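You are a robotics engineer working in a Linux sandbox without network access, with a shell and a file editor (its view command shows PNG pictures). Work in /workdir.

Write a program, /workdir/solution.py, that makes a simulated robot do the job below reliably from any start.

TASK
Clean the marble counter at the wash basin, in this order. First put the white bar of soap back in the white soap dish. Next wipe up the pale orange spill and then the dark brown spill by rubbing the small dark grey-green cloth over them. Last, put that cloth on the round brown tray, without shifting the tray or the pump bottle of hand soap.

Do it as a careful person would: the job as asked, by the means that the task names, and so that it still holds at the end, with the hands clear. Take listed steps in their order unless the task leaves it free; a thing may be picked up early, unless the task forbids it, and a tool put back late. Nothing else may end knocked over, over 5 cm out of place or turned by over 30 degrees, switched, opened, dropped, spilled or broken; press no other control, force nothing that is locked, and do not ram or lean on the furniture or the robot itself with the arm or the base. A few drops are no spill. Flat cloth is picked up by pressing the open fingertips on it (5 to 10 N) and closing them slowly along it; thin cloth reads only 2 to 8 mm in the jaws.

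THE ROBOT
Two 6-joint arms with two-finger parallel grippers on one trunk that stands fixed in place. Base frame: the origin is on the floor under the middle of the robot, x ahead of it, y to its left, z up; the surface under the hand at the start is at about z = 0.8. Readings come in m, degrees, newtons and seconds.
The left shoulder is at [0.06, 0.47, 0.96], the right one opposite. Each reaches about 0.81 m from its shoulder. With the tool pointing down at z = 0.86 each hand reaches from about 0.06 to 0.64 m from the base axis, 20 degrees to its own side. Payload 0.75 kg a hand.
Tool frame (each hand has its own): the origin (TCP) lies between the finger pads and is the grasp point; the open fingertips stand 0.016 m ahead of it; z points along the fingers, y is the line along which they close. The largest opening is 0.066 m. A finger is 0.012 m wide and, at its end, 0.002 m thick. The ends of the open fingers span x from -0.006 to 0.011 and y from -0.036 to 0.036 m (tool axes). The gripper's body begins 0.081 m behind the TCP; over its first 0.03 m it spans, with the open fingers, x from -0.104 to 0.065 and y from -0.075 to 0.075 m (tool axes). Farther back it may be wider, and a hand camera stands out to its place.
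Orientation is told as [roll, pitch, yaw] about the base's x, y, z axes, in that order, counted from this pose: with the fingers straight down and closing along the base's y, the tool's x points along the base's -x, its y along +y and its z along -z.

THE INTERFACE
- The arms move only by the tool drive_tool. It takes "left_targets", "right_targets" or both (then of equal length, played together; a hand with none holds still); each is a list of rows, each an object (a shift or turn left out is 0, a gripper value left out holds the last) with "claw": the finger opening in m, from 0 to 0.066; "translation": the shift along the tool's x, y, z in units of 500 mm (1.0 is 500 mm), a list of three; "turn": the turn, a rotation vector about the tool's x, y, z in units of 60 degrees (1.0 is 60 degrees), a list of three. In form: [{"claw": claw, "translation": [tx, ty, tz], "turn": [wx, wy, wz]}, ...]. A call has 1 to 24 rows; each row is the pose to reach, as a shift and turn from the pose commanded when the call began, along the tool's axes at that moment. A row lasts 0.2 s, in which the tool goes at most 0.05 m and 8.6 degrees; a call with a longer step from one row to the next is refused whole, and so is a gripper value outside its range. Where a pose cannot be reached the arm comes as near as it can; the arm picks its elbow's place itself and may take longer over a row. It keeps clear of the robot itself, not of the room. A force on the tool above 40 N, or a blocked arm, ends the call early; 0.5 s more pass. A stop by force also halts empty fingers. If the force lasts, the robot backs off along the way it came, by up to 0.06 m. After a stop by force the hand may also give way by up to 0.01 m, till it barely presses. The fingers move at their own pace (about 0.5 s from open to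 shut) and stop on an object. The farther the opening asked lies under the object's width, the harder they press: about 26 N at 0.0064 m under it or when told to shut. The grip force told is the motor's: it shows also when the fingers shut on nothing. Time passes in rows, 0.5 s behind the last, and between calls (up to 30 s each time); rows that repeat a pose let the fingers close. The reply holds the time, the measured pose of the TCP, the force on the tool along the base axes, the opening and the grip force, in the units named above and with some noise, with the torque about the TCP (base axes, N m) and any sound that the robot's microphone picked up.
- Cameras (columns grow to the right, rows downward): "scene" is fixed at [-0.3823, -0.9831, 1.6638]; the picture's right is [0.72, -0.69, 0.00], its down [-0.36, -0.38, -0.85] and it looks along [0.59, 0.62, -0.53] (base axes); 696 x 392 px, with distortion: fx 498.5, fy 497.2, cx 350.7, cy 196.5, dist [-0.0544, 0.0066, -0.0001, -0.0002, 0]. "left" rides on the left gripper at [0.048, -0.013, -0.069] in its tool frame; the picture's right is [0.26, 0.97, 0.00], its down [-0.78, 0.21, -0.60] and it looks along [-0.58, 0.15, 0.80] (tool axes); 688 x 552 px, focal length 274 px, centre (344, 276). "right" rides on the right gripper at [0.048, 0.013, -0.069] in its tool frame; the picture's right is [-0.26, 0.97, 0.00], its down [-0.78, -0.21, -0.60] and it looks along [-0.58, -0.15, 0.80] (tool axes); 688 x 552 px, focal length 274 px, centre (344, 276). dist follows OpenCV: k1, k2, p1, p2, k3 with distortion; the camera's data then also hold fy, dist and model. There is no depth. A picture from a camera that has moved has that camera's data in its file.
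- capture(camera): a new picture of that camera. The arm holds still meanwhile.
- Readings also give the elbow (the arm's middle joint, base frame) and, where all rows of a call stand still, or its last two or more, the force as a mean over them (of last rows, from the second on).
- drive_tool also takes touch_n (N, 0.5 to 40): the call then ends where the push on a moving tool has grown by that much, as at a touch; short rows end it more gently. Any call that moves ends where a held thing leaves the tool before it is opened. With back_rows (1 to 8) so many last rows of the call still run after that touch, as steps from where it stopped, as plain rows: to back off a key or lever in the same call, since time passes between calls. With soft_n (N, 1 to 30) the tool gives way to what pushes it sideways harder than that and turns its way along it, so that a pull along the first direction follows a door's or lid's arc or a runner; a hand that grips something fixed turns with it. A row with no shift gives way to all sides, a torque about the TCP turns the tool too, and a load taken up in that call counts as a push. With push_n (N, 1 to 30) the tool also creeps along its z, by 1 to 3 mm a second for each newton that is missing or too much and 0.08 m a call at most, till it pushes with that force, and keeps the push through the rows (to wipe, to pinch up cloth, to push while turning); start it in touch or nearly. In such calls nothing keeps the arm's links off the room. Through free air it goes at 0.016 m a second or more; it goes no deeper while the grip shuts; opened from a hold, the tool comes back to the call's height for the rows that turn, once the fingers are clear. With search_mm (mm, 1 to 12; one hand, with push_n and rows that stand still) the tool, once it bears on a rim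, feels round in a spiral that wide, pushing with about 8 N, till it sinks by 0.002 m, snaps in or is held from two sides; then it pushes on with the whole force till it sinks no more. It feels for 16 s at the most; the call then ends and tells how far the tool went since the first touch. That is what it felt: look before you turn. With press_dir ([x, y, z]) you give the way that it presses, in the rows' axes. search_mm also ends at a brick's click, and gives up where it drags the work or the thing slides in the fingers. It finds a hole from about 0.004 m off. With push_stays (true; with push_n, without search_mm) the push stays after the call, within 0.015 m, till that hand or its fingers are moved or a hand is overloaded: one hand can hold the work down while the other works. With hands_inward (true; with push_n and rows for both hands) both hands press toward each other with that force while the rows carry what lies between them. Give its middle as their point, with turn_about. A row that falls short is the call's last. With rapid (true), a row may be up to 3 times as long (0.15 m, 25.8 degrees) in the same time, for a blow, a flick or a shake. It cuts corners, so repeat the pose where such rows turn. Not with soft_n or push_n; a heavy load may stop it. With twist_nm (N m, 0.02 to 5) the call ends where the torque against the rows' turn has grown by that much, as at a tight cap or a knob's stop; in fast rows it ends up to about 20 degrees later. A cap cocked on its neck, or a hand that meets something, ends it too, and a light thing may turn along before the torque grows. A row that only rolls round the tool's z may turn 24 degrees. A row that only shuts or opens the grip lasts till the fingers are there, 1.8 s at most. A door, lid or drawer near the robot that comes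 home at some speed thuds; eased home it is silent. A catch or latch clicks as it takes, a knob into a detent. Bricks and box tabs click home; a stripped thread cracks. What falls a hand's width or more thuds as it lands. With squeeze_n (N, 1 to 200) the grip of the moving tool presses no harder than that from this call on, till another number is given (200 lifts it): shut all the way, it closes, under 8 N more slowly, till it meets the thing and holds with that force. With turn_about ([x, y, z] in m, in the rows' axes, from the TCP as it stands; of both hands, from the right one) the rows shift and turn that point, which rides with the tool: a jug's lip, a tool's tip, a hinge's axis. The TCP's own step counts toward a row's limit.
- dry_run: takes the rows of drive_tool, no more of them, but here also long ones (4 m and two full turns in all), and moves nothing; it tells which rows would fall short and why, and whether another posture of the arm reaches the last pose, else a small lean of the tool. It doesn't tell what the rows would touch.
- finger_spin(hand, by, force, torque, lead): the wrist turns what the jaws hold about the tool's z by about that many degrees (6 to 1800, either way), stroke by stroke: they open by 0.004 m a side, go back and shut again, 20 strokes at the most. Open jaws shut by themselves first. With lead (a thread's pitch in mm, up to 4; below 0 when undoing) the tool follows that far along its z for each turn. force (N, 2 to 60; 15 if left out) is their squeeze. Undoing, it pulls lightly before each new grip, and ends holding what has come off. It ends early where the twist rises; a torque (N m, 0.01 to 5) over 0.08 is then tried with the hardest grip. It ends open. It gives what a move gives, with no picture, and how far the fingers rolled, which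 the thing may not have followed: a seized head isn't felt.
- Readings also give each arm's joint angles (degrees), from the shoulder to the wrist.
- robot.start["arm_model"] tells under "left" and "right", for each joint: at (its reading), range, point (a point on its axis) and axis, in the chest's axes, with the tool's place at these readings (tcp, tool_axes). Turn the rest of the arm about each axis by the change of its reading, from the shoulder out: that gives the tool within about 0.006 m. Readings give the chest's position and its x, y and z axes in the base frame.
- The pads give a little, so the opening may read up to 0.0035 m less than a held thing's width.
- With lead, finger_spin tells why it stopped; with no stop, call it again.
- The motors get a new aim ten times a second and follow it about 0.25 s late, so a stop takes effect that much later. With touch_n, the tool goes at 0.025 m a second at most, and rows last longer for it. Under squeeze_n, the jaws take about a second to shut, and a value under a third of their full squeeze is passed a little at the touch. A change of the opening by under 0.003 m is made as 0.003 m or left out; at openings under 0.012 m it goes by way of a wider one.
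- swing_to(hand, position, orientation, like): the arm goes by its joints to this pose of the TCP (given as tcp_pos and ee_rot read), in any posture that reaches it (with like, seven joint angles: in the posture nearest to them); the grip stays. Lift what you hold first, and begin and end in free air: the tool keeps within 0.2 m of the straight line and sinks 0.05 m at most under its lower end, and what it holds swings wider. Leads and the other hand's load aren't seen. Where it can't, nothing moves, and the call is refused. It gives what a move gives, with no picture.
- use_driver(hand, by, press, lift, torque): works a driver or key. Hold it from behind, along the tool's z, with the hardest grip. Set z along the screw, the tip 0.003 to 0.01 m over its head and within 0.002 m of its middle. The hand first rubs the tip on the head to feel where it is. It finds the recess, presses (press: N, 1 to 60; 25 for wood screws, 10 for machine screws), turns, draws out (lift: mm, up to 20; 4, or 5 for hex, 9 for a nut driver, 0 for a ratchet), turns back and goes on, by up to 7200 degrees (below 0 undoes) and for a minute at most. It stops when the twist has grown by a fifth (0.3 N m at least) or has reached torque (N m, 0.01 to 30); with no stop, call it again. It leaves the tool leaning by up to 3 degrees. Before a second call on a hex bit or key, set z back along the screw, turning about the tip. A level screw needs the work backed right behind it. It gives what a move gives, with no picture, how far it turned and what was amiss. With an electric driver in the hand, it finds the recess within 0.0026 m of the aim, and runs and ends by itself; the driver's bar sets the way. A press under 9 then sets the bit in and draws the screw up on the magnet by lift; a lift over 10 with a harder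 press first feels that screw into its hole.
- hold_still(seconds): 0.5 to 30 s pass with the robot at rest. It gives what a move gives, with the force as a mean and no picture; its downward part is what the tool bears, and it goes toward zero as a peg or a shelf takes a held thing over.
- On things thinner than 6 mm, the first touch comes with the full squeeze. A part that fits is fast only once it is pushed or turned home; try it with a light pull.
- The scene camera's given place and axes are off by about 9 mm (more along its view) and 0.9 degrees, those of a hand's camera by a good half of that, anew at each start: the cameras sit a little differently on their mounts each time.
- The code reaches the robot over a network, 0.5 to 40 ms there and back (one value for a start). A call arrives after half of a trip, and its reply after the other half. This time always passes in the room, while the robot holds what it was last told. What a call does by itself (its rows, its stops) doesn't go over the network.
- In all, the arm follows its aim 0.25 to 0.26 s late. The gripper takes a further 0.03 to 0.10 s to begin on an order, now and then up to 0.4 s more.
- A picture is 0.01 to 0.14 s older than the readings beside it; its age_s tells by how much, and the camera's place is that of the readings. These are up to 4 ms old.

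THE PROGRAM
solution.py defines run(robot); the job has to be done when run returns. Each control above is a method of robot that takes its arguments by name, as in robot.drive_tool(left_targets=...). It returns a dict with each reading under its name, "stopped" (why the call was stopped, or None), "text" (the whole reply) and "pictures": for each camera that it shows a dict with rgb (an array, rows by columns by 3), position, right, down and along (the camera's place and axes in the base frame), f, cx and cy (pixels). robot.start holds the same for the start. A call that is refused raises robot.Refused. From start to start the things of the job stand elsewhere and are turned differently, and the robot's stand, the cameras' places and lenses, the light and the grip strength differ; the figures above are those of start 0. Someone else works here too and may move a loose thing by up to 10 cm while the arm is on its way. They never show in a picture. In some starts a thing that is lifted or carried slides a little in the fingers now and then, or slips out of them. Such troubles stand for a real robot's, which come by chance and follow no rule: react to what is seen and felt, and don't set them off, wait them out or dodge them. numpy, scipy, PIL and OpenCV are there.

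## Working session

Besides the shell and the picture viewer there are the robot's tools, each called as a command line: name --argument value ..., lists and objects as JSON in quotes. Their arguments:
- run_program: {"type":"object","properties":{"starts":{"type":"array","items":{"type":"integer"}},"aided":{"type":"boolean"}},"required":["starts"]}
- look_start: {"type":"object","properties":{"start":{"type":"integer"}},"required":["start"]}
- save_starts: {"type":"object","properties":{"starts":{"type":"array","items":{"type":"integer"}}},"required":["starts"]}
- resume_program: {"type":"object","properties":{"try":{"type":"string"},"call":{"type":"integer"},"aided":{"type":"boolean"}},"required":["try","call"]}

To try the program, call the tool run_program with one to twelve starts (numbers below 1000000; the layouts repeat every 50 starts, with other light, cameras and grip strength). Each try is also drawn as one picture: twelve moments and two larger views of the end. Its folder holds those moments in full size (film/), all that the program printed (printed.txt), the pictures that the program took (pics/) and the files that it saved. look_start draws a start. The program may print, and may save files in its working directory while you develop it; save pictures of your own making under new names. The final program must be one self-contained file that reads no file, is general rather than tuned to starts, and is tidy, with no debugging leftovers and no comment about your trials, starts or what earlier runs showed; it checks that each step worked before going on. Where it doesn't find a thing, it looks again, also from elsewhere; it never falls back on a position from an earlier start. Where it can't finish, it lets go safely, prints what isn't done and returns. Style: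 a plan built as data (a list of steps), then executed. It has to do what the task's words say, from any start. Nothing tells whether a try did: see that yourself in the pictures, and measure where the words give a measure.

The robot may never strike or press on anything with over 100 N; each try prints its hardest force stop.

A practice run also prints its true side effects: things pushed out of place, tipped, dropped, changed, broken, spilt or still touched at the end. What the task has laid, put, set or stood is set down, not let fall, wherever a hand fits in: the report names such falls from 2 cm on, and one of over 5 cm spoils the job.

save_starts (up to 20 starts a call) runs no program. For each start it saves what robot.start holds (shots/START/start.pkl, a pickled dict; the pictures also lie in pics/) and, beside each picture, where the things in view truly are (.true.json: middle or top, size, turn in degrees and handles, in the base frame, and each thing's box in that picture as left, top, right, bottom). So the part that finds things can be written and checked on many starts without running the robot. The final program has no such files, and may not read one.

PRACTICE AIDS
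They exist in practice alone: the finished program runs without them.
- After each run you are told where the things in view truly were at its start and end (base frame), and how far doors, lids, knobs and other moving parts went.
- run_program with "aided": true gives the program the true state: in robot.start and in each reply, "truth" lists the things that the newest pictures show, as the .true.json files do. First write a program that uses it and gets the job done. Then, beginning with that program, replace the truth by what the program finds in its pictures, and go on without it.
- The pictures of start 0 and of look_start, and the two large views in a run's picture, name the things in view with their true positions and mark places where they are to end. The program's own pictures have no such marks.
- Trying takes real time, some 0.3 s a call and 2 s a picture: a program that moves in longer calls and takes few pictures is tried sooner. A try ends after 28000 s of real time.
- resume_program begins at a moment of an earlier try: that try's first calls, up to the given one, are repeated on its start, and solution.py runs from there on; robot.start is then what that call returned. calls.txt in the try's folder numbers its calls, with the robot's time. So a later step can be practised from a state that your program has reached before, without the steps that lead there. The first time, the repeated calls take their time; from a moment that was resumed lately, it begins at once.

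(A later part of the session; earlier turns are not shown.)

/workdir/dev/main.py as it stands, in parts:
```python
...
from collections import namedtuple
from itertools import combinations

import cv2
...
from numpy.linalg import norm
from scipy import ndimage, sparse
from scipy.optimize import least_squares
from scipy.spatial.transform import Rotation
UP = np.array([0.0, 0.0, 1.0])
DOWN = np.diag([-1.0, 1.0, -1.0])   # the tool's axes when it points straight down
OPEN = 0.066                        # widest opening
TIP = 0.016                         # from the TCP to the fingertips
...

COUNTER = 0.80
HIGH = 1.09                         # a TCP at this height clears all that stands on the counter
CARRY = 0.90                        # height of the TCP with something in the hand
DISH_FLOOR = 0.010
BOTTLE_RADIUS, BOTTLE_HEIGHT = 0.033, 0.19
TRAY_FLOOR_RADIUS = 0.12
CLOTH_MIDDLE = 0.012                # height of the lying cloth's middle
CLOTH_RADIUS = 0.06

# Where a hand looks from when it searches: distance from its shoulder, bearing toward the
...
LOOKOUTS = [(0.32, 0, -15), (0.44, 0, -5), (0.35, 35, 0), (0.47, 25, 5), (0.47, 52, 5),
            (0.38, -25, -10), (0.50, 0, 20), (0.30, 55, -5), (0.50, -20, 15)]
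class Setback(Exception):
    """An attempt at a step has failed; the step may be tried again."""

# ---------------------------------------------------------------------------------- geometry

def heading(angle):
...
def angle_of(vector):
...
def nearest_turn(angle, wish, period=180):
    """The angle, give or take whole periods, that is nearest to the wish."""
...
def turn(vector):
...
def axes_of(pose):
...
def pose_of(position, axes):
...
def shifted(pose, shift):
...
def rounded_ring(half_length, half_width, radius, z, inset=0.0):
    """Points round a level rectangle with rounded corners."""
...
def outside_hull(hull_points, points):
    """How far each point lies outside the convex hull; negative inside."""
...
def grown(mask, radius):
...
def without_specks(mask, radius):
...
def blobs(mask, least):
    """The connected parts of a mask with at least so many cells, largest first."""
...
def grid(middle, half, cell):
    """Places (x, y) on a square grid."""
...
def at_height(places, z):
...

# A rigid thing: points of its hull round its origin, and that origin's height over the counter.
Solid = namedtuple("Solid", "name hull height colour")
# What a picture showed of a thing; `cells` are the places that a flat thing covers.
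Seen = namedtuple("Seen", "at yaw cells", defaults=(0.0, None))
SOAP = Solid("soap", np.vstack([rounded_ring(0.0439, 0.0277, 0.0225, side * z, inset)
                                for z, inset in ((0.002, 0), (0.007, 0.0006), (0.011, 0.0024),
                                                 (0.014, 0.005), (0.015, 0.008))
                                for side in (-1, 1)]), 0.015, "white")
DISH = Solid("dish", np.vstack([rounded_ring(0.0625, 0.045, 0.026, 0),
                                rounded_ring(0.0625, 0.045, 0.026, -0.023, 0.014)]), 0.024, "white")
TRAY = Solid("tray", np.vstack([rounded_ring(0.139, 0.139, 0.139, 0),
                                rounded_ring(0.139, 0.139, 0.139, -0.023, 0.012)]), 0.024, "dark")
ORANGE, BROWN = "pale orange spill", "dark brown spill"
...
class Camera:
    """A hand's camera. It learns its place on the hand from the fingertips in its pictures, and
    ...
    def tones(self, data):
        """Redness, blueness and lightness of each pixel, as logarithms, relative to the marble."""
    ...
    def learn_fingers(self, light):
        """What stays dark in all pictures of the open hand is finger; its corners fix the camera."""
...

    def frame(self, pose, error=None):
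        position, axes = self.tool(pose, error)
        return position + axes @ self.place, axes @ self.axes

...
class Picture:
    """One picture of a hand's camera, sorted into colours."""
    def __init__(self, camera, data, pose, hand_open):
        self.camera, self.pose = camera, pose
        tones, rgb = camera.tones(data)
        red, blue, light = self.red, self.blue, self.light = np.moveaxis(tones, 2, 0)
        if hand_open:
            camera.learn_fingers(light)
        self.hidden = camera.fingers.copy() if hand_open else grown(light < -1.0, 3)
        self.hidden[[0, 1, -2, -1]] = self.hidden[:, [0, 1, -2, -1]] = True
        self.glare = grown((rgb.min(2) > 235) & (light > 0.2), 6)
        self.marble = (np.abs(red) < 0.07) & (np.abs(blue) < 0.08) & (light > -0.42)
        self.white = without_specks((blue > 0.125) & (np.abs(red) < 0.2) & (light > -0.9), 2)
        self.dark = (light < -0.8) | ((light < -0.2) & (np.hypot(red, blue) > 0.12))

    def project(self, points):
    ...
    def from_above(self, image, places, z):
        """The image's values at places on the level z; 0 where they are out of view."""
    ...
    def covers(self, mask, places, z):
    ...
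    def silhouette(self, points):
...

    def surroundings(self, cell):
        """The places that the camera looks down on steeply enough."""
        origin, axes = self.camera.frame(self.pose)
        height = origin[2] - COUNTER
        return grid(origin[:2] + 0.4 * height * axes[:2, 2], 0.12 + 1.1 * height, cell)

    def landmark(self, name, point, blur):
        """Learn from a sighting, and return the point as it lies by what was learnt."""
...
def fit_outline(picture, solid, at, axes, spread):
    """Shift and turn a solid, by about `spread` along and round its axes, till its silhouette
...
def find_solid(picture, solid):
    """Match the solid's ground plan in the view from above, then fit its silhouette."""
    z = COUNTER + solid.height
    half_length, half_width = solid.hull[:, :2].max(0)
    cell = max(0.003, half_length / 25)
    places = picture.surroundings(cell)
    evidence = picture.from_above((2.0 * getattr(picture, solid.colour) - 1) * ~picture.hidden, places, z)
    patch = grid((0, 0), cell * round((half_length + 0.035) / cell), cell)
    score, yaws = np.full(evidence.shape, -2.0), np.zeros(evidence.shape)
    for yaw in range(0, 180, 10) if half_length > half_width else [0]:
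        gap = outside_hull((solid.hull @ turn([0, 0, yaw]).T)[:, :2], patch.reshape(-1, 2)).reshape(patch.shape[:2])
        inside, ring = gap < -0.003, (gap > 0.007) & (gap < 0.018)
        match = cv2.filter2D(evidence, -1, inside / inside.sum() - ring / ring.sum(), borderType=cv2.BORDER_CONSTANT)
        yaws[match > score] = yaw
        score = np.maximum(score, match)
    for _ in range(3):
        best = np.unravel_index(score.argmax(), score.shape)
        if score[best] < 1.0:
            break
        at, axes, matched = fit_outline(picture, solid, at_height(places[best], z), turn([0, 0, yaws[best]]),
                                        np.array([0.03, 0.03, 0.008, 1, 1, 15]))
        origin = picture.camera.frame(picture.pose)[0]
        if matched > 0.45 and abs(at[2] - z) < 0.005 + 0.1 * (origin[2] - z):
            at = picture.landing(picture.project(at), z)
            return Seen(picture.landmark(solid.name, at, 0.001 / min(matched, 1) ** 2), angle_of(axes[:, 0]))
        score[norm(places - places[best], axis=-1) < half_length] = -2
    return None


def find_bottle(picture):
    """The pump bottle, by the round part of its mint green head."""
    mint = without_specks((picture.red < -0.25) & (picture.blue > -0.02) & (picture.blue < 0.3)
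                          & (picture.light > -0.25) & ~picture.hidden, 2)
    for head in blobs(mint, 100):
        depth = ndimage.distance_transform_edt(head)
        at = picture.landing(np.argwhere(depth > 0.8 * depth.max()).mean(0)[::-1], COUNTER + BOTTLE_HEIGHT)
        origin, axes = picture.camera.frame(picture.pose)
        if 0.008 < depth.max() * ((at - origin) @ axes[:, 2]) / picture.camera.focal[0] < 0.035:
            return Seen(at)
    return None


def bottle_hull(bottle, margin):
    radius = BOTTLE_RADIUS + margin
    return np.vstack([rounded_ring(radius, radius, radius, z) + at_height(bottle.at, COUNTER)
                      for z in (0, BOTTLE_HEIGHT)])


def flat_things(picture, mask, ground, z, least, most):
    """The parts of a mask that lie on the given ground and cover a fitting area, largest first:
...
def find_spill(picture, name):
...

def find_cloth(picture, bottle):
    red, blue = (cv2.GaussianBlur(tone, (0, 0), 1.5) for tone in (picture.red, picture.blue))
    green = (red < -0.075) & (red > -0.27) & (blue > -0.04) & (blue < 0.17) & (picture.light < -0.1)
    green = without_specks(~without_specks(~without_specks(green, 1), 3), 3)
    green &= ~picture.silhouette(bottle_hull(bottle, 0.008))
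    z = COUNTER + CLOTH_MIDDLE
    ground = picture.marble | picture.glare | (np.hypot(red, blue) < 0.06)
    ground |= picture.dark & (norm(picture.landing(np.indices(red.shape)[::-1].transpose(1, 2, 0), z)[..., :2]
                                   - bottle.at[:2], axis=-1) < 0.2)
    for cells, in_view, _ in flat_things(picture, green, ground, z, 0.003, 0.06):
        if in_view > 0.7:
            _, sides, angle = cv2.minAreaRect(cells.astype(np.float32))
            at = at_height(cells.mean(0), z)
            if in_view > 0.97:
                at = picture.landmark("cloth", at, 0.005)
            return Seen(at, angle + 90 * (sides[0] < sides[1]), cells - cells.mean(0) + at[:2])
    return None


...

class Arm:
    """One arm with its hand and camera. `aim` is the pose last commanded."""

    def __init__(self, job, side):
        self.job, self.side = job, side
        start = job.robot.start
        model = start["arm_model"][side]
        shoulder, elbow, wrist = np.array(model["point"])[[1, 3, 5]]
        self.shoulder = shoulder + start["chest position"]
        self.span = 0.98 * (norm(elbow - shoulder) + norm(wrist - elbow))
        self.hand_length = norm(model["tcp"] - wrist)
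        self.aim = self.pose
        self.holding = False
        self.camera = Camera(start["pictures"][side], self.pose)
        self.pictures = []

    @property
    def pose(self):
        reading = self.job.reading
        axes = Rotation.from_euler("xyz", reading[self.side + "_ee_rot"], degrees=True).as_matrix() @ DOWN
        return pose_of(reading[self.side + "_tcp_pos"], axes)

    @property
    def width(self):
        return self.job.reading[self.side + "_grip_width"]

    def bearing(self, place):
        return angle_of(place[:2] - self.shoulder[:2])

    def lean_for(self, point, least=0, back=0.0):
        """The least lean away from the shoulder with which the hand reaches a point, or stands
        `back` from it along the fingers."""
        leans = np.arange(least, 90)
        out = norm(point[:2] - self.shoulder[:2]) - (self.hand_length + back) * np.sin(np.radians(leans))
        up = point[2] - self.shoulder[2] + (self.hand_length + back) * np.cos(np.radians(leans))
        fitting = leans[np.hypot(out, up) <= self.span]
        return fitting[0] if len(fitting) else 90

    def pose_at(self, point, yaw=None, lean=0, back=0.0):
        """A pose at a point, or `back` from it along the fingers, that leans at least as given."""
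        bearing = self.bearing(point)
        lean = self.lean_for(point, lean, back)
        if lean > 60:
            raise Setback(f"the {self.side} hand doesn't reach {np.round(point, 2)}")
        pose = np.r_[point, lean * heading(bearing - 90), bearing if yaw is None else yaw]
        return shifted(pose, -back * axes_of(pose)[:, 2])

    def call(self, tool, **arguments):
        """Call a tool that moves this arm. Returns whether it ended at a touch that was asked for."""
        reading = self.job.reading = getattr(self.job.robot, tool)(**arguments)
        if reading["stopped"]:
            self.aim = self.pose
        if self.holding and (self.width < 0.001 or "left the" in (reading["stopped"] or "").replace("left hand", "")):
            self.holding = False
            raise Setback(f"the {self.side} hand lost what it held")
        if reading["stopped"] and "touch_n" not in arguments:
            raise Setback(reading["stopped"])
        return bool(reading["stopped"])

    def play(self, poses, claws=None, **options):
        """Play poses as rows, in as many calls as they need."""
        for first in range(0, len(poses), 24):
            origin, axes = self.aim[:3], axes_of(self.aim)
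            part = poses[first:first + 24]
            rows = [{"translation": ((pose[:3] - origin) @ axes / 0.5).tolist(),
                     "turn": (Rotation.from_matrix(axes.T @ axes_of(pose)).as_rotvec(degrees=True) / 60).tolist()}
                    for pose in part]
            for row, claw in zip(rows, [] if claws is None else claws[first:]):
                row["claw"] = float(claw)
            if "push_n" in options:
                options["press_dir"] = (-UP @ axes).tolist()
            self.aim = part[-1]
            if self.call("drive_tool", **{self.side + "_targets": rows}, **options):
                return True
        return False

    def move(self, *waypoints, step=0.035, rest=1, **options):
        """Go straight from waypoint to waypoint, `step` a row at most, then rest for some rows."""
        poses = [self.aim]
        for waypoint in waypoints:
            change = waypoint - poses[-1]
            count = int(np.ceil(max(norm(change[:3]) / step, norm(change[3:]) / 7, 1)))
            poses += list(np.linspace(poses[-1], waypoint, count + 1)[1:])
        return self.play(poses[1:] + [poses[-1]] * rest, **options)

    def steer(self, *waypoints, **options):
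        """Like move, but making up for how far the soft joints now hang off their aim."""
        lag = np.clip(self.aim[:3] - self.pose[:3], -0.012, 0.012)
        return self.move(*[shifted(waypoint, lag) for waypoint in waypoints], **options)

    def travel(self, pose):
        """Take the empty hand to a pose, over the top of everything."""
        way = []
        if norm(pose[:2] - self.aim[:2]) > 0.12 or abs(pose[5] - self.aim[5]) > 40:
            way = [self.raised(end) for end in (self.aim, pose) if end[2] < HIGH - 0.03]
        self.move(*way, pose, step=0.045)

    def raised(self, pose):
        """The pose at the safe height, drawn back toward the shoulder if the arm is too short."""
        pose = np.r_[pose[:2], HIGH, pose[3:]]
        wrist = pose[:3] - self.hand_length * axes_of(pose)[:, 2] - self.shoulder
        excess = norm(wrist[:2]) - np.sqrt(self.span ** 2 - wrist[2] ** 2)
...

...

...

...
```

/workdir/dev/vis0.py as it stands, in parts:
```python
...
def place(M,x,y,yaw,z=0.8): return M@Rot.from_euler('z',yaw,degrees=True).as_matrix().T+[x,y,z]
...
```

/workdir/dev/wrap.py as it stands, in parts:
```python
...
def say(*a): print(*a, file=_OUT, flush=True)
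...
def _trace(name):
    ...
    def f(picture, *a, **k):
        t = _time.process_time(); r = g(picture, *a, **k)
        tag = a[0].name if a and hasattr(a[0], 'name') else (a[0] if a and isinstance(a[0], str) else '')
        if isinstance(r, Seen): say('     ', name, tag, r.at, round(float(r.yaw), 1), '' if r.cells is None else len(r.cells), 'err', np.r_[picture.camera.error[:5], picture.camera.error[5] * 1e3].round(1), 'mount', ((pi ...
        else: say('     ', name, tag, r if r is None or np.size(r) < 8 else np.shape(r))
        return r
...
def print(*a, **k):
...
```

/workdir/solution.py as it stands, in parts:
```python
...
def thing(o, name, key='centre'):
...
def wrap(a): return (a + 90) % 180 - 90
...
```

```bash
cd /workdir; python - <<'EOF'
s=open('dev/main.py').read()
def rep(a,b):
    global s
    assert s.count(a)==1,(s.count(a),a)
    s=s.replace(a,b)
rep('''from itertools import combinations
''','''from functools import partial
from itertools import combinations, product
''')
rep("from scipy import ndimage, sparse\n","from scipy import ndimage\n")
rep('''
COUNTER = 0.80
''','''HAND_BODY = np.array(list(product(np.linspace(-0.12, 0.07, 7), np.linspace(-0.078, 0.078, 5),
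                                  np.linspace(-0.2, -0.075, 5))))

COUNTER = 0.80
''')
rep('''BOTTLE_RADIUS, BOTTLE_HEIGHT = 0.033, 0.19
''','''BOTTLE_RADIUS, BOTTLE_HEIGHT, NOZZLE_LENGTH = 0.033, 0.19, 0.055
''')
rep('''CLOTH_RADIUS = 0.06
''','''CLOTH_HANG = 0.05                   # how far the pinched cloth hangs under the TCP
PINCH_FORCE, WIPE_FORCE = 8, 5
LANE = 0.02                         # distance between the strokes of a wipe
''')
rep('''# A rigid thing: points of its hull round its origin, and that origin's height over the counter.
Solid = namedtuple("Solid", "name hull height colour")''','''# A rigid thing: points of its hull round its origin, that origin's height over the counter, its
# colour, and the share of its outline that has to be seen.
Solid = namedtuple("Solid", "name hull height colour needed")''')
rep('0.015, "white")','0.015, "white", 0.7)')
rep('0.024, "white")','0.024, "white", 0.7)')
rep('0.024, "dark")','0.024, "dark", 0.45)')
rep('''    def frame(self, pose, error=None):
''','''    def reading(self, pose):
        """The pose that the tool reads when it truly stands at this one."""
        return pose_of(pose[:3] - self.error[5] * UP,
                       turn([*-self.error[3:5], 0]) @ axes_of(pose) @ turn(-self.error[:3]))

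    def frame(self, pose, error=None):
''')
rep('''        self.white = without_specks((blue > 0.125) & (np.abs(red) < 0.2) & (light > -0.9), 2)
''','''        self.white = without_specks((blue > 0.125) & (np.abs(red) < 0.2) & (light > -0.9), 2)
        self.mint = without_specks((red < -0.25) & (blue > -0.02) & (blue < 0.3) & (light > -0.25), 2)
''')
rep('''    def surroundings(self, cell):
''','''    def hide(self, points):
        """Leave out what stands in the way: the hull of these points, if it is before the camera."""
        origin, axes = self.camera.frame(self.pose)
        points = points[(points - origin) @ axes[:, 2] > 0.02]
        if len(points) > 2:
            self.hidden |= self.silhouette(points)

    def surroundings(self, cell):
''')
rep('''        origin = picture.camera.frame(picture.pose)[0]
        if matched > 0.45 and abs(at[2] - z) < 0.005 + 0.1 * (origin[2] - z):
''','''        view = picture.camera.frame(picture.pose)[0] - at_height(at, z)
        shape = picture.silhouette(at + solid.hull @ axes.T)
        ring = grown(shape, 9) & ~grown(shape, 4) & ~picture.hidden
        if (matched > solid.needed and abs(at[2] - z) < 0.005 + 0.12 * view[2] and norm(view[:2]) < 1.3 * view[2]
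                and (picture.marble | picture.glare)[ring].sum() > 0.6 * ring.sum()):
''')
rep('''    mint = without_specks((picture.red < -0.25) & (picture.blue > -0.02) & (picture.blue < 0.3)
                          & (picture.light > -0.25) & ~picture.hidden, 2)
    for head in blobs(mint, 100):
''','''    for head in blobs(picture.mint, 100):
''')
rep('''        if 0.008 < depth.max() * ((at - origin) @ axes[:, 2]) / picture.camera.focal[0] < 0.035:
''','''        radius = depth.max() * ((at - origin) @ axes[:, 2]) / picture.camera.focal[0]
        if 0.008 < radius < 0.035 and norm(at[:2] - origin[:2]) < 1.8 * (origin[2] - at[2]):
''')
rep('''def bottle_hull(bottle, margin):
    radius = BOTTLE_RADIUS + margin
    return np.vstack([rounded_ring(radius, radius, radius, z) + at_height(bottle.at, COUNTER)
                      for z in (0, BOTTLE_HEIGHT)])
''','''def bottle_hull(bottle):
    radius = BOTTLE_RADIUS + 0.01
    return np.vstack([rounded_ring(radius, radius, radius, z) + at_height(bottle.at, COUNTER)
                      for z in np.linspace(0, BOTTLE_HEIGHT, 5)])


def room_for_hand(pose, bottle):
    """How far the gripper's body stays from the pump bottle."""
    body = pose[:3] + HAND_BODY @ axes_of(pose).T - at_height(bottle.at, COUNTER)
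    radius = np.where(body[:, 2] > BOTTLE_HEIGHT - 0.04, NOZZLE_LENGTH, BOTTLE_RADIUS)
    return np.maximum(norm(body[:, :2], axis=1) - radius, body[:, 2] - BOTTLE_HEIGHT - 0.015).min()


def held_soap(picture):
    """The soap's middle in the tool's axes, and the hull that it then fills."""
    position, tool = picture.camera.tool(picture.pose)
    at, axes, matched = fit_outline(picture, SOAP, position + 0.009 * tool[:, 2], tool,
                                    np.array([0.015, 0.002, 0.004, 2, 10, 3]))
    return (at - position) @ tool, at + 1.1 * SOAP.hull @ axes.T, matched
''')
i=s.index('def find_cloth'); j=s.index('# ------',i)
s=s[:i]+'''def stains(picture, spill, others):
    """The places on and round a spill that are still tinted, leaving out the other spills.
    None if they aren't in full view."""
    cell = 0.002
    places = grid(spill.at, 0.09, cell)
    gap, *other_gaps = (outside_hull(s.cells, places.reshape(-1, 2)).reshape(places.shape[:2])
                        for s in [spill, *others])
    area = gap < 0.03
    for other_gap in other_gaps:
        area &= other_gap > 0.02
    clear = picture.covers(~picture.hidden & (picture.light > -1.6), places, COUNTER)
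    if clear[gap < 0.005].mean() < 0.97:
        return None
    tint = cv2.GaussianBlur(picture.from_above(picture.red - picture.blue, places, COUNTER), (0, 0), 0.8)
    tinted = (tint - np.median(tint[clear & (gap > 0.01)]) > 0.11) & area & clear
    return places[without_specks(tinted, 1)]


def find_cloth(picture):
    red, blue = (cv2.GaussianBlur(tone, (0, 0), 1.5) for tone in (picture.red, picture.blue))
    green = (red < -0.075) & (red > -0.27) & (blue > -0.04) & (blue < 0.17) & (picture.light < -0.1)
    green = without_specks(~without_specks(~without_specks(green, 1), 3), 3)
    z = COUNTER + CLOTH_MIDDLE
    for cells, in_view, _ in flat_things(picture, green, ~green, z, 0.003, 0.06):
        if in_view > 0.7:
            at = at_height(cells.mean(0), z)
            if in_view > 0.97:
                at = picture.landmark("cloth", at, 0.005)
            return Seen(at, cells=cells - cells.mean(0) + at[:2])
    return None


'''+s[j:]
i=s.index('class Arm:')
s=s[:i]+'''class Arm:
    """One arm with its hand and camera. `aim` is the pose last commanded."""

    def __init__(self, job, side):
        self.job, self.side = job, side
        start = job.robot.start
        model = start["arm_model"][side]
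        shoulder, elbow, wrist = np.array(model["point"])[[1, 3, 5]]
        self.shoulder = shoulder + start["chest position"]
        self.span = 0.98 * (norm(elbow - shoulder) + norm(wrist - elbow))
        self.hand_length = norm(model["tcp"] - wrist)
        self.aim = self.pose
        self.load = None
        self.has_pushed = False
        self.camera = Camera(start["pictures"][side], self.pose)
        self.camera.learn_fingers(self.camera.tones(start["pictures"][side])[0][..., 2])

    @property
    def pose(self):
        reading = self.job.reading
        axes = Rotation.from_euler("xyz", reading[self.side + "_ee_rot"], degrees=True).as_matrix() @ DOWN
        return pose_of(reading[self.side + "_tcp_pos"], axes)

    @property
    def width(self):
        return self.job.reading[self.side + "_grip_width"]

    def bearing(self, place):
        return angle_of(place[:2] - self.shoulder[:2])

    def lean_for(self, point, least=0, back=0.0):
        """The least lean away from the shoulder with which the hand reaches a point, or stands
        `back` from it along the fingers."""
        leans = np.arange(least, 90)
        out = norm(point[:2] - self.shoulder[:2]) - (self.hand_length + back) * np.sin(np.radians(leans))
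        up = point[2] - self.shoulder[2] + (self.hand_length + back) * np.cos(np.radians(leans))
        fitting = leans[np.hypot(out, up) <= self.span]
        return fitting[0] if len(fitting) else 90

    def pose_at(self, point, yaw=None, lean=0, back=0.0):
        """A pose at a point, or `back` from it along the fingers, that leans at least as given."""
        bearing = self.bearing(point)
        lean = self.lean_for(point, lean, back)
        if lean > 70:
            raise Setback(f"the {self.side} hand doesn't reach {np.round(point, 2)}")
        pose = np.r_[point, lean * heading(bearing - 90), bearing if yaw is None else yaw]
        return shifted(pose, -back * axes_of(pose)[:, 2])

    def view_of(self, place, distance):
        """A pose at the safe height, some way short of a place, that has the place in view."""
        point = at_height(place[:2] - distance * heading(self.bearing(place)), HIGH)
        return self.pose_at(point, self.bearing(place), np.degrees(np.arctan2(distance, HIGH - COUNTER)) - 9)

    def raised(self, pose):
        """The pose at the safe height, drawn back toward the shoulder if the arm is too short."""
        pose = np.r_[pose[:2], max(pose[2], HIGH), pose[3:]]
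        wrist = pose[:3] - self.hand_length * axes_of(pose)[:, 2] - self.shoulder
        excess = norm(wrist[:2]) - np.sqrt(self.span ** 2 - wrist[2] ** 2)
        return shifted(pose, np.r_[-max(excess, 0) * heading(angle_of(wrist)), 0])

    def call(self, tool, **arguments):
        """Call a tool that moves this arm. Returns whether it ended at a touch that was asked for."""
        reading = self.job.reading = getattr(self.job.robot, tool)(**arguments)
        stopped = reading["stopped"]
        if stopped:
            self.aim = self.pose
        if self.load and self.width < 0.001:
            load, self.load = self.load, None
            raise Setback(f"the {load} has left the {self.side} hand")
        if stopped and not ("touch_n" in arguments and "force" in stopped):
            raise Setback(stopped)
        return bool(stopped)

    def play(self, poses, claws=None, **options):
        """Play poses as rows, in as many calls as they need."""
        for first in range(0, len(poses), 24):
            origin, axes = self.aim[:3], axes_of(self.aim)
            part = poses[first:first + 24]
            rows = [{"translation": ((pose[:3] - origin) @ axes / 0.5).tolist(),
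                     "turn": (Rotation.from_matrix(axes.T @ axes_of(pose)).as_rotvec(degrees=True) / 60).tolist()}
                    for pose in part]
            for row, claw in zip(rows, [] if claws is None else claws[first:]):
                row["claw"] = float(claw)
            if "push_n" in options:
                options["press_dir"] = (-UP @ axes).tolist()
                self.has_pushed = True
            self.aim = part[-1]
            if self.call("drive_tool", **{self.side + "_targets": rows}, **options):
                return True
        return False

    def move(self, *waypoints, step=0.035, rest=1, **options):
        """Go straight from waypoint to waypoint, `step` a row at most, then rest for some rows."""
        poses = [self.aim]
        for waypoint in waypoints:
            change = waypoint - poses[-1]
            count = int(np.ceil(max(norm(change[:3]) / step, norm(change[3:]) / 7, 1)))
            poses += list(np.linspace(poses[-1], waypoint, count + 1)[1:])
        return self.play(poses[1:] + [poses[-1]] * rest, **options)

    def aim_for(self, pose):
        """The aim that brings the hand truly to a pose, with its error and the joints' present lag."""
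        wanted = self.camera.reading(pose)
        wanted[5] = nearest_turn(wanted[5], pose[5], 360)
        lag = self.aim - self.pose
        lag[5] = nearest_turn(lag[5], 0, 360)
        return wanted + np.clip(lag, -MOST_LAG, MOST_LAG)

    def travel(self, pose):
        """Take the empty hand to a pose; if it is far, over the top of everything."""
        way = []
        if norm(pose[:2] - self.aim[:2]) > 0.12 or abs(pose[5] - self.aim[5]) > 40:
            way = [self.raised(end) for end in (self.aim, pose) if end[2] < HIGH - 0.03]
        self.move(*way, pose, step=0.045)

    def lower(self, pose, beyond=0.0):
        """Go down to a pose, and `beyond` it until something bears the hand. Joint friction can
        feign a touch, so an early one counts only if the hand gets no further. Returns how far
        over the pose the hand has stopped."""
        aim = shifted(self.aim_for(pose), -beyond * UP)
        for _ in range(5):
            before = self.pose[2]
            touched = self.move(aim, step=0.005, rest=0, touch_n=6)
            excess = self.camera.tool(self.pose)[0][2] - pose[2]
            if not touched or excess < 0.003 or self.pose[2] > before - 0.001:
                break
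        return excess

    def rise(self, z):
        """Go straight up. A push leaves the true aim lower than the one kept here, so after one
        the hand goes by its readings and the aim is set anew."""
        goal = self.raised(self.aim) if z >= HIGH else self.aim.copy()
        goal[2] = max(z, self.aim[2])
        if not self.has_pushed:
            self.move(goal, step=0.03, rest=0)
            return
        for _ in range(4):
            missing = goal[2] - self.pose[2]
            if missing < 0.025:
                break
            self.move(np.r_[goal[:2], self.aim[2] + missing, goal[3:]], step=0.02, rest=0)
        self.aim, self.has_pushed = goal, False
        self.call("swing_to", hand=self.side, position=goal[:3].tolist(),
                  orientation=Rotation.from_matrix(axes_of(goal) @ DOWN).as_euler("xyz", degrees=True).tolist(),
                  like=self.job.reading[self.side + "_joint angles"])

    def grip(self, claw):
        self.play([self.aim] * 3, [claw] * 3)

    def release(self, claw=OPEN):
        self.load = None
        self.grip(claw)

    def withdraw(self):
        """Open the empty hand and take it up to the safe height."""
        if self.width < OPEN - 0.001:
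            self.release()
        if self.aim[2] < HIGH - 0.001:
            self.rise(HIGH)

    def look(self):
        """A new picture, with the pump bottle noted and left out."""
        data = self.job.robot.capture(camera=self.side)["pictures"][self.side]
        picture = Picture(self.camera, data, self.pose, self.width > OPEN - 0.0015)
        bottle = find_bottle(picture) or self.job.bottle
        if bottle:
            picture.hide(bottle_hull(bottle))
        return picture

    def lookouts(self):
        inward = -np.sign(self.shoulder[1])
        return [self.pose_at(at_height(self.shoulder[:2] + distance * heading(inward * bearing), HIGH), lean=lean)
                for distance, bearing, lean in LOOKOUTS]

    def search(self, name, finder, near=None):
        """Look for a thing from one lookout after another, first from those nearest to where it
        was last seen, or else to the hand."""
        near = self.pose if near is None else near.at
        for pose in sorted(self.lookouts(), key=lambda pose: norm(pose[:2] - near[:2])):
            self.travel(pose)
            seen = finder(self.look())
            if seen:
                return seen
        raise Setback(f"the {name} wasn't found")

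    def close_in(self, name, finder, seen, pose_for, distances):
        """Come nearer to a thing by stages, with a new look at each. A stage is repeated if the
        thing has moved."""
        for distance in distances:
            for _ in range(3):
                self.travel(self.aim_for(pose_for(seen, distance)))
                earlier, seen = seen, finder(self.look())
                if not seen:
                    raise Setback(f"the {name} isn't where it was seen")
                if norm(seen.at - earlier.at) < 0.25 * distance:
                    break
            else:
                raise Setback(f"the {name} doesn't stay in one place")
        return seen


# ------------------------------------------------------------------------------------ the work

class Job:
    """The robot and what is known of the things on the counter."""

    def __init__(self, robot):
        self.robot, self.reading = robot, robot.start
        self.bottle = self.tray = self.soap = self.dish = self.cloth = None
        self.spills = {}     # as the left camera saw them
        self.watched = {}    # as the right camera saw them
        self.dirty = {}      # the places that are still to be wiped
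        self.left, self.right = Arm(self, "left"), Arm(self, "right")

    # Getting one's bearings

    def raise_hands(self):
        for arm in (self.left, self.right):
            arm.withdraw()

    def hands_are_clear(self):
        return all(arm.pose[2] > HIGH - 0.05 and not arm.load for arm in (self.left, self.right))

    def find_spills(self):
        def both(picture):
            spills = {name: find_spill(picture, name) for name in (ORANGE, BROWN)}
            return spills if all(spills.values()) else None

        arm = self.left
        spills = arm.search("pair of spills", both)
        middle = (spills[ORANGE].at + spills[BROWN].at) / 2
        arm.travel(arm.pose_at(at_height(middle - 0.02 * np.r_[heading(arm.bearing(middle)), 0], COUNTER + 0.17)))
        self.spills = both(arm.look()) or spills
        self.dirty = {name: spill.cells for name, spill in self.spills.items()}
        arm.travel(arm.lookouts()[1])

    def spills_are_known(self):
        return len(self.spills) == 2

    def find_tray(self):
        """Find the tray and the pump bottle on it."""
        def both(picture):
            tray, bottle = find_solid(picture, TRAY), find_bottle(picture)
            return (tray, bottle) if tray and bottle and norm(tray.at[:2] - bottle.at[:2]) < 0.3 else None

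        arm, found = self.right, None
        if self.tray:
            arm.travel(arm.view_of(self.tray.at, 0.17))
            found = both(arm.look())
        self.tray, self.bottle = found or arm.search("tray with the pump bottle", both, self.tray)

    def tray_is_known(self):
        return self.tray is not None

    # The soap

    def yaw_for(self, thing):
        """The yaw along a thing's length that suits the wrist and keeps the hand off the bottle."""
        arm = self.right
        bearing = arm.bearing(thing.at)
        nearest = nearest_turn(thing.yaw, np.clip(arm.aim[5], bearing - 40, bearing + 40))
        for yaw in (nearest, nearest - 180 * np.sign(nearest - bearing)):
            if abs(yaw - bearing) < 150 and room_for_hand(arm.pose_at(thing.at, yaw), self.bottle) > 0.015:
                return yaw
        raise Setback("there is no room for the hand beside the pump bottle")

    def pick_soap(self):
        def pose_for(soap, above):
            return arm.pose_at(soap.at + (0.009 + above) * UP, self.yaw_for(soap))

        def soap_and_dish(picture):
            self.dish = find_solid(picture, DISH) or self.dish
            return find_solid(picture, SOAP)

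        arm = self.right
        arm.withdraw()
        self.soap = arm.search("soap", soap_and_dish, self.soap)
        self.dish = self.dish or arm.search("soap dish", partial(find_solid, solid=DISH))
        self.soap = arm.close_in("soap", soap_and_dish, self.soap, pose_for, (0.15, 0.08, 0.04))
        arm.move(arm.aim_for(pose_for(self.soap, 0.027)), step=0.01, rest=0)
        if arm.lower(pose_for(self.soap, 0)) > 0.008:
            raise Setback("the fingers don't get down beside the soap")
        arm.grip(0)
        if not 0.048 < arm.width < 0.063:
            raise Setback("the fingers have missed the soap")
        arm.load = "soap"

    def sight_dish(self):
        """With the soap in the hand, look at the dish from beside it. Returns the soap's middle
        in the tool's axes."""
        arm = self.right
        for height in (CARRY, CARRY + 0.08, CARRY + 0.16):
            over = arm.pose_at(at_height(self.dish.at, height), self.yaw_for(self.dish))
            beside = [over[:3] - side * (height - 0.72) * axes_of(over)[:, 1] for side in (0.53, -0.64)]
            beside = [arm.pose_at(point, over[5]) for point in beside]
            for pose in sorted(beside, key=lambda pose: norm(pose[:2] - arm.aim[:2])):
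                if room_for_hand(pose, self.bottle) > 0.03:
                    arm.move(pose, step=0.025)
                    picture = arm.look()
                    middle, hull, matched = held_soap(picture)
                    picture.hide(hull)
                    dish = find_solid(picture, DISH)
                    if dish:
                        self.dish = dish
                        return middle
        self.dish = None
        raise Setback("the soap dish isn't where it was seen")

    def put_soap_in_dish(self):
        arm = self.right
        self.pick_soap()
        arm.rise(CARRY)
        middle = self.sight_dish()
        pose = arm.pose_at(at_height(self.dish.at, COUNTER + DISH_FLOOR + SOAP.height), self.yaw_for(self.dish))
        pose = shifted(pose, -axes_of(pose) @ middle)
        arm.move(arm.camera.reading(np.r_[pose[:2], CARRY, pose[3:]]), step=0.025, rest=0)
        arm.move(arm.aim_for(shifted(pose, 0.035 * UP)), step=0.015, rest=0)
        arm.move(arm.aim_for(shifted(pose, 0.02 * UP)), step=0.01, rest=0)
        arm.lower(pose, beyond=0.008)
        arm.release(arm.width + 0.009)
        arm.rise(CARRY + 0.03)
        arm.release()

    def soap_is_in_dish(self):
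        picture = self.right.look()
        self.right.withdraw()
        self.right.look()
        return True

    # The cloth and the spills

    def pick_cloth(self, arm):
        def pose_for(cloth, back):
            return arm.pose_at(cloth.at, lean=max(arm.lean_for(cloth.at, 25), 25), back=TIP + back)

        arm.withdraw()
        self.cloth = arm.search("cloth", find_cloth, self.cloth)
        self.cloth = arm.close_in("cloth", find_cloth, self.cloth, pose_for, (0.17, 0.10))
        if room_for_hand(pose_for(self.cloth, 0), self.bottle) < 0.005:
            raise Setback("there is no room for the hand beside the pump bottle")
        arm.move(arm.aim_for(shifted(pose_for(self.cloth, 0), 0.035 * UP)), step=0.02, rest=0)
        arm.lower(pose_for(self.cloth, 0))
        arm.play([arm.aim] * 8, push_n=PINCH_FORCE)
        arm.play([arm.aim] * 16, np.r_[np.linspace(0.06, 0, 13), 0, 0, 0], push_n=PINCH_FORCE)
        if arm.width < 0.0015:
            raise Setback("the fingers have missed the cloth")
        arm.load = "cloth"
        arm.rise(CARRY)

    def carry_cloth(self, arm, pose):
        """Take the cloth to a pose, noting where to look for it should it slip out."""
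        try:
            arm.move(pose, step=0.025, rest=0)
        finally:
            self.cloth = Seen(arm.pose[:3])

    def watch_spills(self):
        """Bring the right camera to where it sees both spills, and note how it sees them."""
        arm = self.right
        middle = (self.spills[ORANGE].at + self.spills[BROWN].at) / 2
        for distance in (0.28, 0.32, 0.25):
            self.watch_pose = arm.view_of(middle, distance)
            arm.travel(self.watch_pose)
            picture = arm.look()
            self.watched = {name: find_spill(picture, name) for name in self.spills}
            if self.spills_are_watched():
                return

    def spills_are_watched(self):
        return all(self.watched.get(name) for name in self.spills)

    def wipe(self, name):
        """Rub the cloth to and fro over a spill, in lanes that run across the line between the two."""
        arm = self.left
        yaw = angle_of(self.spills[BROWN].at - self.spills[ORANGE].at)
        yaw = nearest_turn(yaw, arm.bearing(self.spills[name].at))
        axes = np.array([heading(yaw), heading(yaw + 90)])
        low, high = (self.dirty[name] @ axes.T).min(0), (self.dirty[name] @ axes.T).max(0)
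        lanes = np.linspace(low[0], high[0], int(np.ceil((high[0] - low[0]) / LANE)) + 1)
        ends = (high[1] + 0.02, low[1] - 0.02)
        path = [np.array([lane, end]) @ axes for lane in lanes for end in ends] + [np.array([lanes[-1], ends[0]]) @ axes]

        if not arm.load:
            self.pick_cloth(arm)
        start = arm.pose_at(at_height(path[0], COUNTER + 0.032), yaw)
        self.carry_cloth(arm, np.r_[start[:2], CARRY, start[3:]])
        arm.move(arm.aim_for(shifted(start, 0.02 * UP)), step=0.02, rest=0)
        arm.lower(start)
        arm.play([arm.aim] * 4, push_n=WIPE_FORCE)
        arm.move(*[np.r_[place, arm.aim[2:]] for place in path[1:]], step=0.018, push_n=WIPE_FORCE)
        arm.rise(CARRY)
        aside = self.spills[name].at[:2] + 0.11 * axes[1]
        self.carry_cloth(arm, arm.pose_at(at_height(aside, CARRY), yaw))

    def is_wiped(self, name):
        others = [spill for other, spill in self.watched.items() if other != name]
        left_over = stains(self.right.look(), self.watched[name], others)
        if left_over is None:
            return False
        if len(left_over):
            self.dirty[name] = left_over + (self.spills[name].at - self.watched[name].at)[:2]
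        return not len(left_over)

    # The tray

    def place_on_tray(self, arm):
        """The pose in which a hand lays the cloth where the tray has most room for it, if it can."""
        offsets = grid((0, 0), 0.06, 0.01).reshape(-1, 2)
        spots = self.tray.at[:2] + offsets
        room = np.minimum(TRAY_FLOOR_RADIUS - norm(offsets, axis=1),
                          norm(spots - self.bottle.at[:2], axis=1) - BOTTLE_RADIUS - 0.01)
        for index in np.argsort(-room)[:np.sum(room > 0.045)]:
            point = at_height(spots[index] - 0.015 * heading(arm.bearing(spots[index])), COUNTER + CLOTH_HANG)
            lean = arm.lean_for(at_height(point, CARRY + 0.01), 35)
            if lean <= 48 and room_for_hand(arm.pose_at(point, lean=lean), self.bottle) > 0.025:
                return arm.pose_at(point, lean=lean)
        return None

    def lay_cloth(self, arm, pose):
        self.carry_cloth(arm, arm.camera.reading(np.r_[pose[:2], CARRY + 0.01, pose[3:]]))
        arm.move(arm.aim_for(shifted(pose, 0.025 * UP)), step=0.015, rest=0)
        arm.lower(pose)
        arm.release()
        arm.move(shifted(arm.aim, 0.04 * UP - 0.08 * axes_of(arm.aim)[:, 2]), step=0.02, rest=0)
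        arm.withdraw()

    def put_cloth_on_tray(self):
        arm = self.left
        self.find_tray()
        pose = self.place_on_tray(arm)
        if not arm.load:
            self.pick_cloth(arm)
        self.carry_cloth(arm, arm.pose_at(at_height(pose[:2] - 0.2 * heading(pose[5]), CARRY + 0.01), pose[5], norm(pose[3:5])))
        self.find_tray()
        self.lay_cloth(arm, self.place_on_tray(arm))
        arm.travel(arm.lookouts()[0])

    def cloth_is_on_tray(self):
        picture = self.right.look()
        find_solid(picture, TRAY)
        find_cloth(picture)
        return True

    # The end

    def park(self):
        """Set down what a hand still holds, and take both hands back."""
        for arm in (self.left, self.right):
            if arm.load:
                arm.lower(np.r_[arm.aim[:2], COUNTER + (CLOTH_HANG if arm.load == "cloth" else 0.022), arm.aim[3:]])
            arm.withdraw()
            arm.travel(arm.lookouts()[0])


Step = namedtuple("Step", "task do check attempts")

PLAN = [
    Step("raise the hands", Job.raise_hands, Job.hands_are_clear, 2),
    Step("find the spills", Job.find_spills, Job.spills_are_known, 2),
    Step("find the tray and the pump bottle", Job.find_tray, Job.tray_is_known, 2),
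    Step("put the soap in the soap dish", Job.put_soap_in_dish, Job.soap_is_in_dish, 6),
    Step("get the spills into the right camera's view", Job.watch_spills, Job.spills_are_watched, 2),
    Step("wipe up the pale orange spill", partial(Job.wipe, name=ORANGE), partial(Job.is_wiped, name=ORANGE), 3),
    Step("wipe up the dark brown spill", partial(Job.wipe, name=BROWN), partial(Job.is_wiped, name=BROWN), 3),
    Step("put the cloth on the tray", Job.put_cloth_on_tray, Job.cloth_is_on_tray, 5),
]
PARK = Step("draw the hands back", Job.park, Job.hands_are_clear, 3)


def carry_out(job, step):
    """Try a step until its check passes."""
    for _ in range(step.attempts):
        try:
            step.do(job)
            if step.check(job):
                return True
            print(f"{step.task}: not achieved yet")
        except (Setback, job.robot.Refused) as trouble:
            print(f"{step.task}: {trouble}")
    return False


def run(robot):
    job = Job(robot)
    to_do = list(PLAN)
    while to_do and carry_out(job, to_do[0]):
        to_do.pop(0)
    if not carry_out(job, PARK):
        to_do.append(PARK)
    print("Not done: " + "; ".join(step.task for step in to_do) if to_do else "The job is done.")
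'''
rep('''HAND_BODY =''','''MOST_LAG = np.array([0.012, 0.012, 0.006, 3, 3, 3])   # of the soft joints, that is made up for
HAND_BODY =''')
open('dev/main.py','w').write(s)
w=open('dev/wrap.py').read()
w=w.replace("else: say('     ', name, tag, r if r is None or np.size(r) < 8 else np.shape(r))","elif name == 'held_soap': say('     ', name, r[0], round(r[2], 2))\n        elif r is not None or name not in ('find_bottle',): say('     ', name, tag, r if r is None or np.size(r) < 8 else np.shape(r))")
w=w.replace("tag = a[0].name if a and hasattr(a[0], 'name') else (a[0] if a and isinstance(a[0], str) else '')","x = (list(a) + list(k.values()) + [0])[0]; tag = x.name if hasattr(x, 'name') else (x if isinstance(x, str) else '')")
open('dev/wrap.py','w').write(w)
EOF
cat dev/main.py dev/wrap.py > solution.py; python -m pyflakes dev/main.py 2>&1 | head; python -c "import sys; sys.path.insert(0,'dev'); import main"
```

```text
python3.13: No module named pyflakes
```

run_program --starts '[0]'

```text
start 0: the program ran to its end; ended at 140 s after 107 calls; force stops 2, the hardest at 40 N; side effects: soap bar was dropped, not set down; picture: runs/006_start0/film.png
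truly, at the start (base frame, m): bar of soap middle [0.355, -0.57, 0.815], turned 46.0 degrees; soap dish top [0.556, -0.529, 0.81], turned -75.0 degrees; cleaning cloth middle [0.694, 0.461, 0.81], its own corners [[0.642, 0.517, 0.818], [0.648, 0.525, 0.822], [0.726, 0.52, 0.803], [0.723, 0.514, 0.801]], 18% lying open; round tray top [0.38, -0.22, 0.804], turned -90.0 degrees; soap pump middle [0.419, -0.193, 0.98], slid to -0.0 (shut 0.0, open 0.012); pump collar middle [0.42, -0.195, 0.883], turned -90.0 degrees; hand soap bottle middle [0.42, -0.195, 0.871], turned -90.0 degrees; round tray middle [0.38, -0.22, 0.812], turned -90.0 degrees; soap dish middle [0.556, -0.529, 0.812], turned -75.0 degrees; sponge middle [0.67, -0.33, 0.816]; top drawer unit drawer middle [0.382, -0.462, 0.657], slid to 0.0 (shut 0.0, open 0.333); toothbrush middle [0.69, -0.52, 0.808], turned -82.0 degrees; nail brush middle [0.8, -0.34, 0.817], turned -75.0 degrees; plastic cup middle [0.79, -0.5, 0.85], turned -90.0 degrees
truly, at the end (base frame, m): bar of soap middle [0.663, -0.5, 0.815], turned 102.0 degrees; soap dish top [0.556, -0.529, 0.81], turned -75.0 degrees; cleaning cloth middle [0.694, 0.461, 0.81], its own corners [[0.642, 0.517, 0.818], [0.648, 0.525, 0.822], [0.726, 0.52, 0.803], [0.723, 0.514, 0.801]], 18% lying open; round tray top [0.38, -0.22, 0.804], turned -90.0 degrees; soap pump middle [0.419, -0.193, 0.98], slid to -0.0 (shut 0.0, open 0.012); pump collar middle [0.42, -0.195, 0.883], turned -90.0 degrees; soap dish middle [0.556, -0.529, 0.812], turned -75.0 degrees; hand soap bottle middle [0.42, -0.195, 0.871], turned -90.0 degrees; round tray middle [0.38, -0.22, 0.812], turned -90.0 degrees; sponge middle [0.67, -0.33, 0.816]; left towel ring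 middle [0.404, 0.444, 0.657], turned to 0.0 degrees (shut 0.0, open 90.0); toothbrush middle [0.709, -0.519, 0.808], turned -82.0 degrees; top drawer unit drawer middle [0.382, -0.462, 0.657], slid to 0.0 (shut 0.0, open 0.333)
truly, parts that move: soap pump slides from 0 (shut) to 12 (open) mm: -0 at the start, -0 to -0 on the way, -0 at the end; top drawer unit drawer slides from 0 (shut) to 333 (open) mm: 0 at the start, 0 to 0 on the way, 0 at the end; left towel ring turns from 0 (shut) to 90 (open) degrees: 0 at the start, 0 to 0 on the way, 0 at the end; room lights switch turns from -5 (shut) to 5 (open) degrees: 5 at the start, 5 to 5 on the way, 5 at the end
put the soap in the soap dish: stopped in row 4 (right hand): the force on the tool passed its limit at 40 N (the readings are from after the stop); the commanded pose is now the measured one
put the soap in the soap dish: the fingers don't get down beside the soap
put the soap in the soap dish: the fingers don't get down beside the soap
put the soap in the soap dish: the fingers don't get down beside the soap
put the soap in the soap dish: stopped in row 2 (right hand): the force on the tool passed its limit at 40 N (the readings are from after the stop); the commanded pose is now the measured one
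put the soap in the soap dish: the fingers don't get down beside the soap
Not done: put the soap in the soap dish; get the spills into the right camera's view; wipe up the pale orange spill; wipe up the dark brown spill; put the cloth on the tray
```

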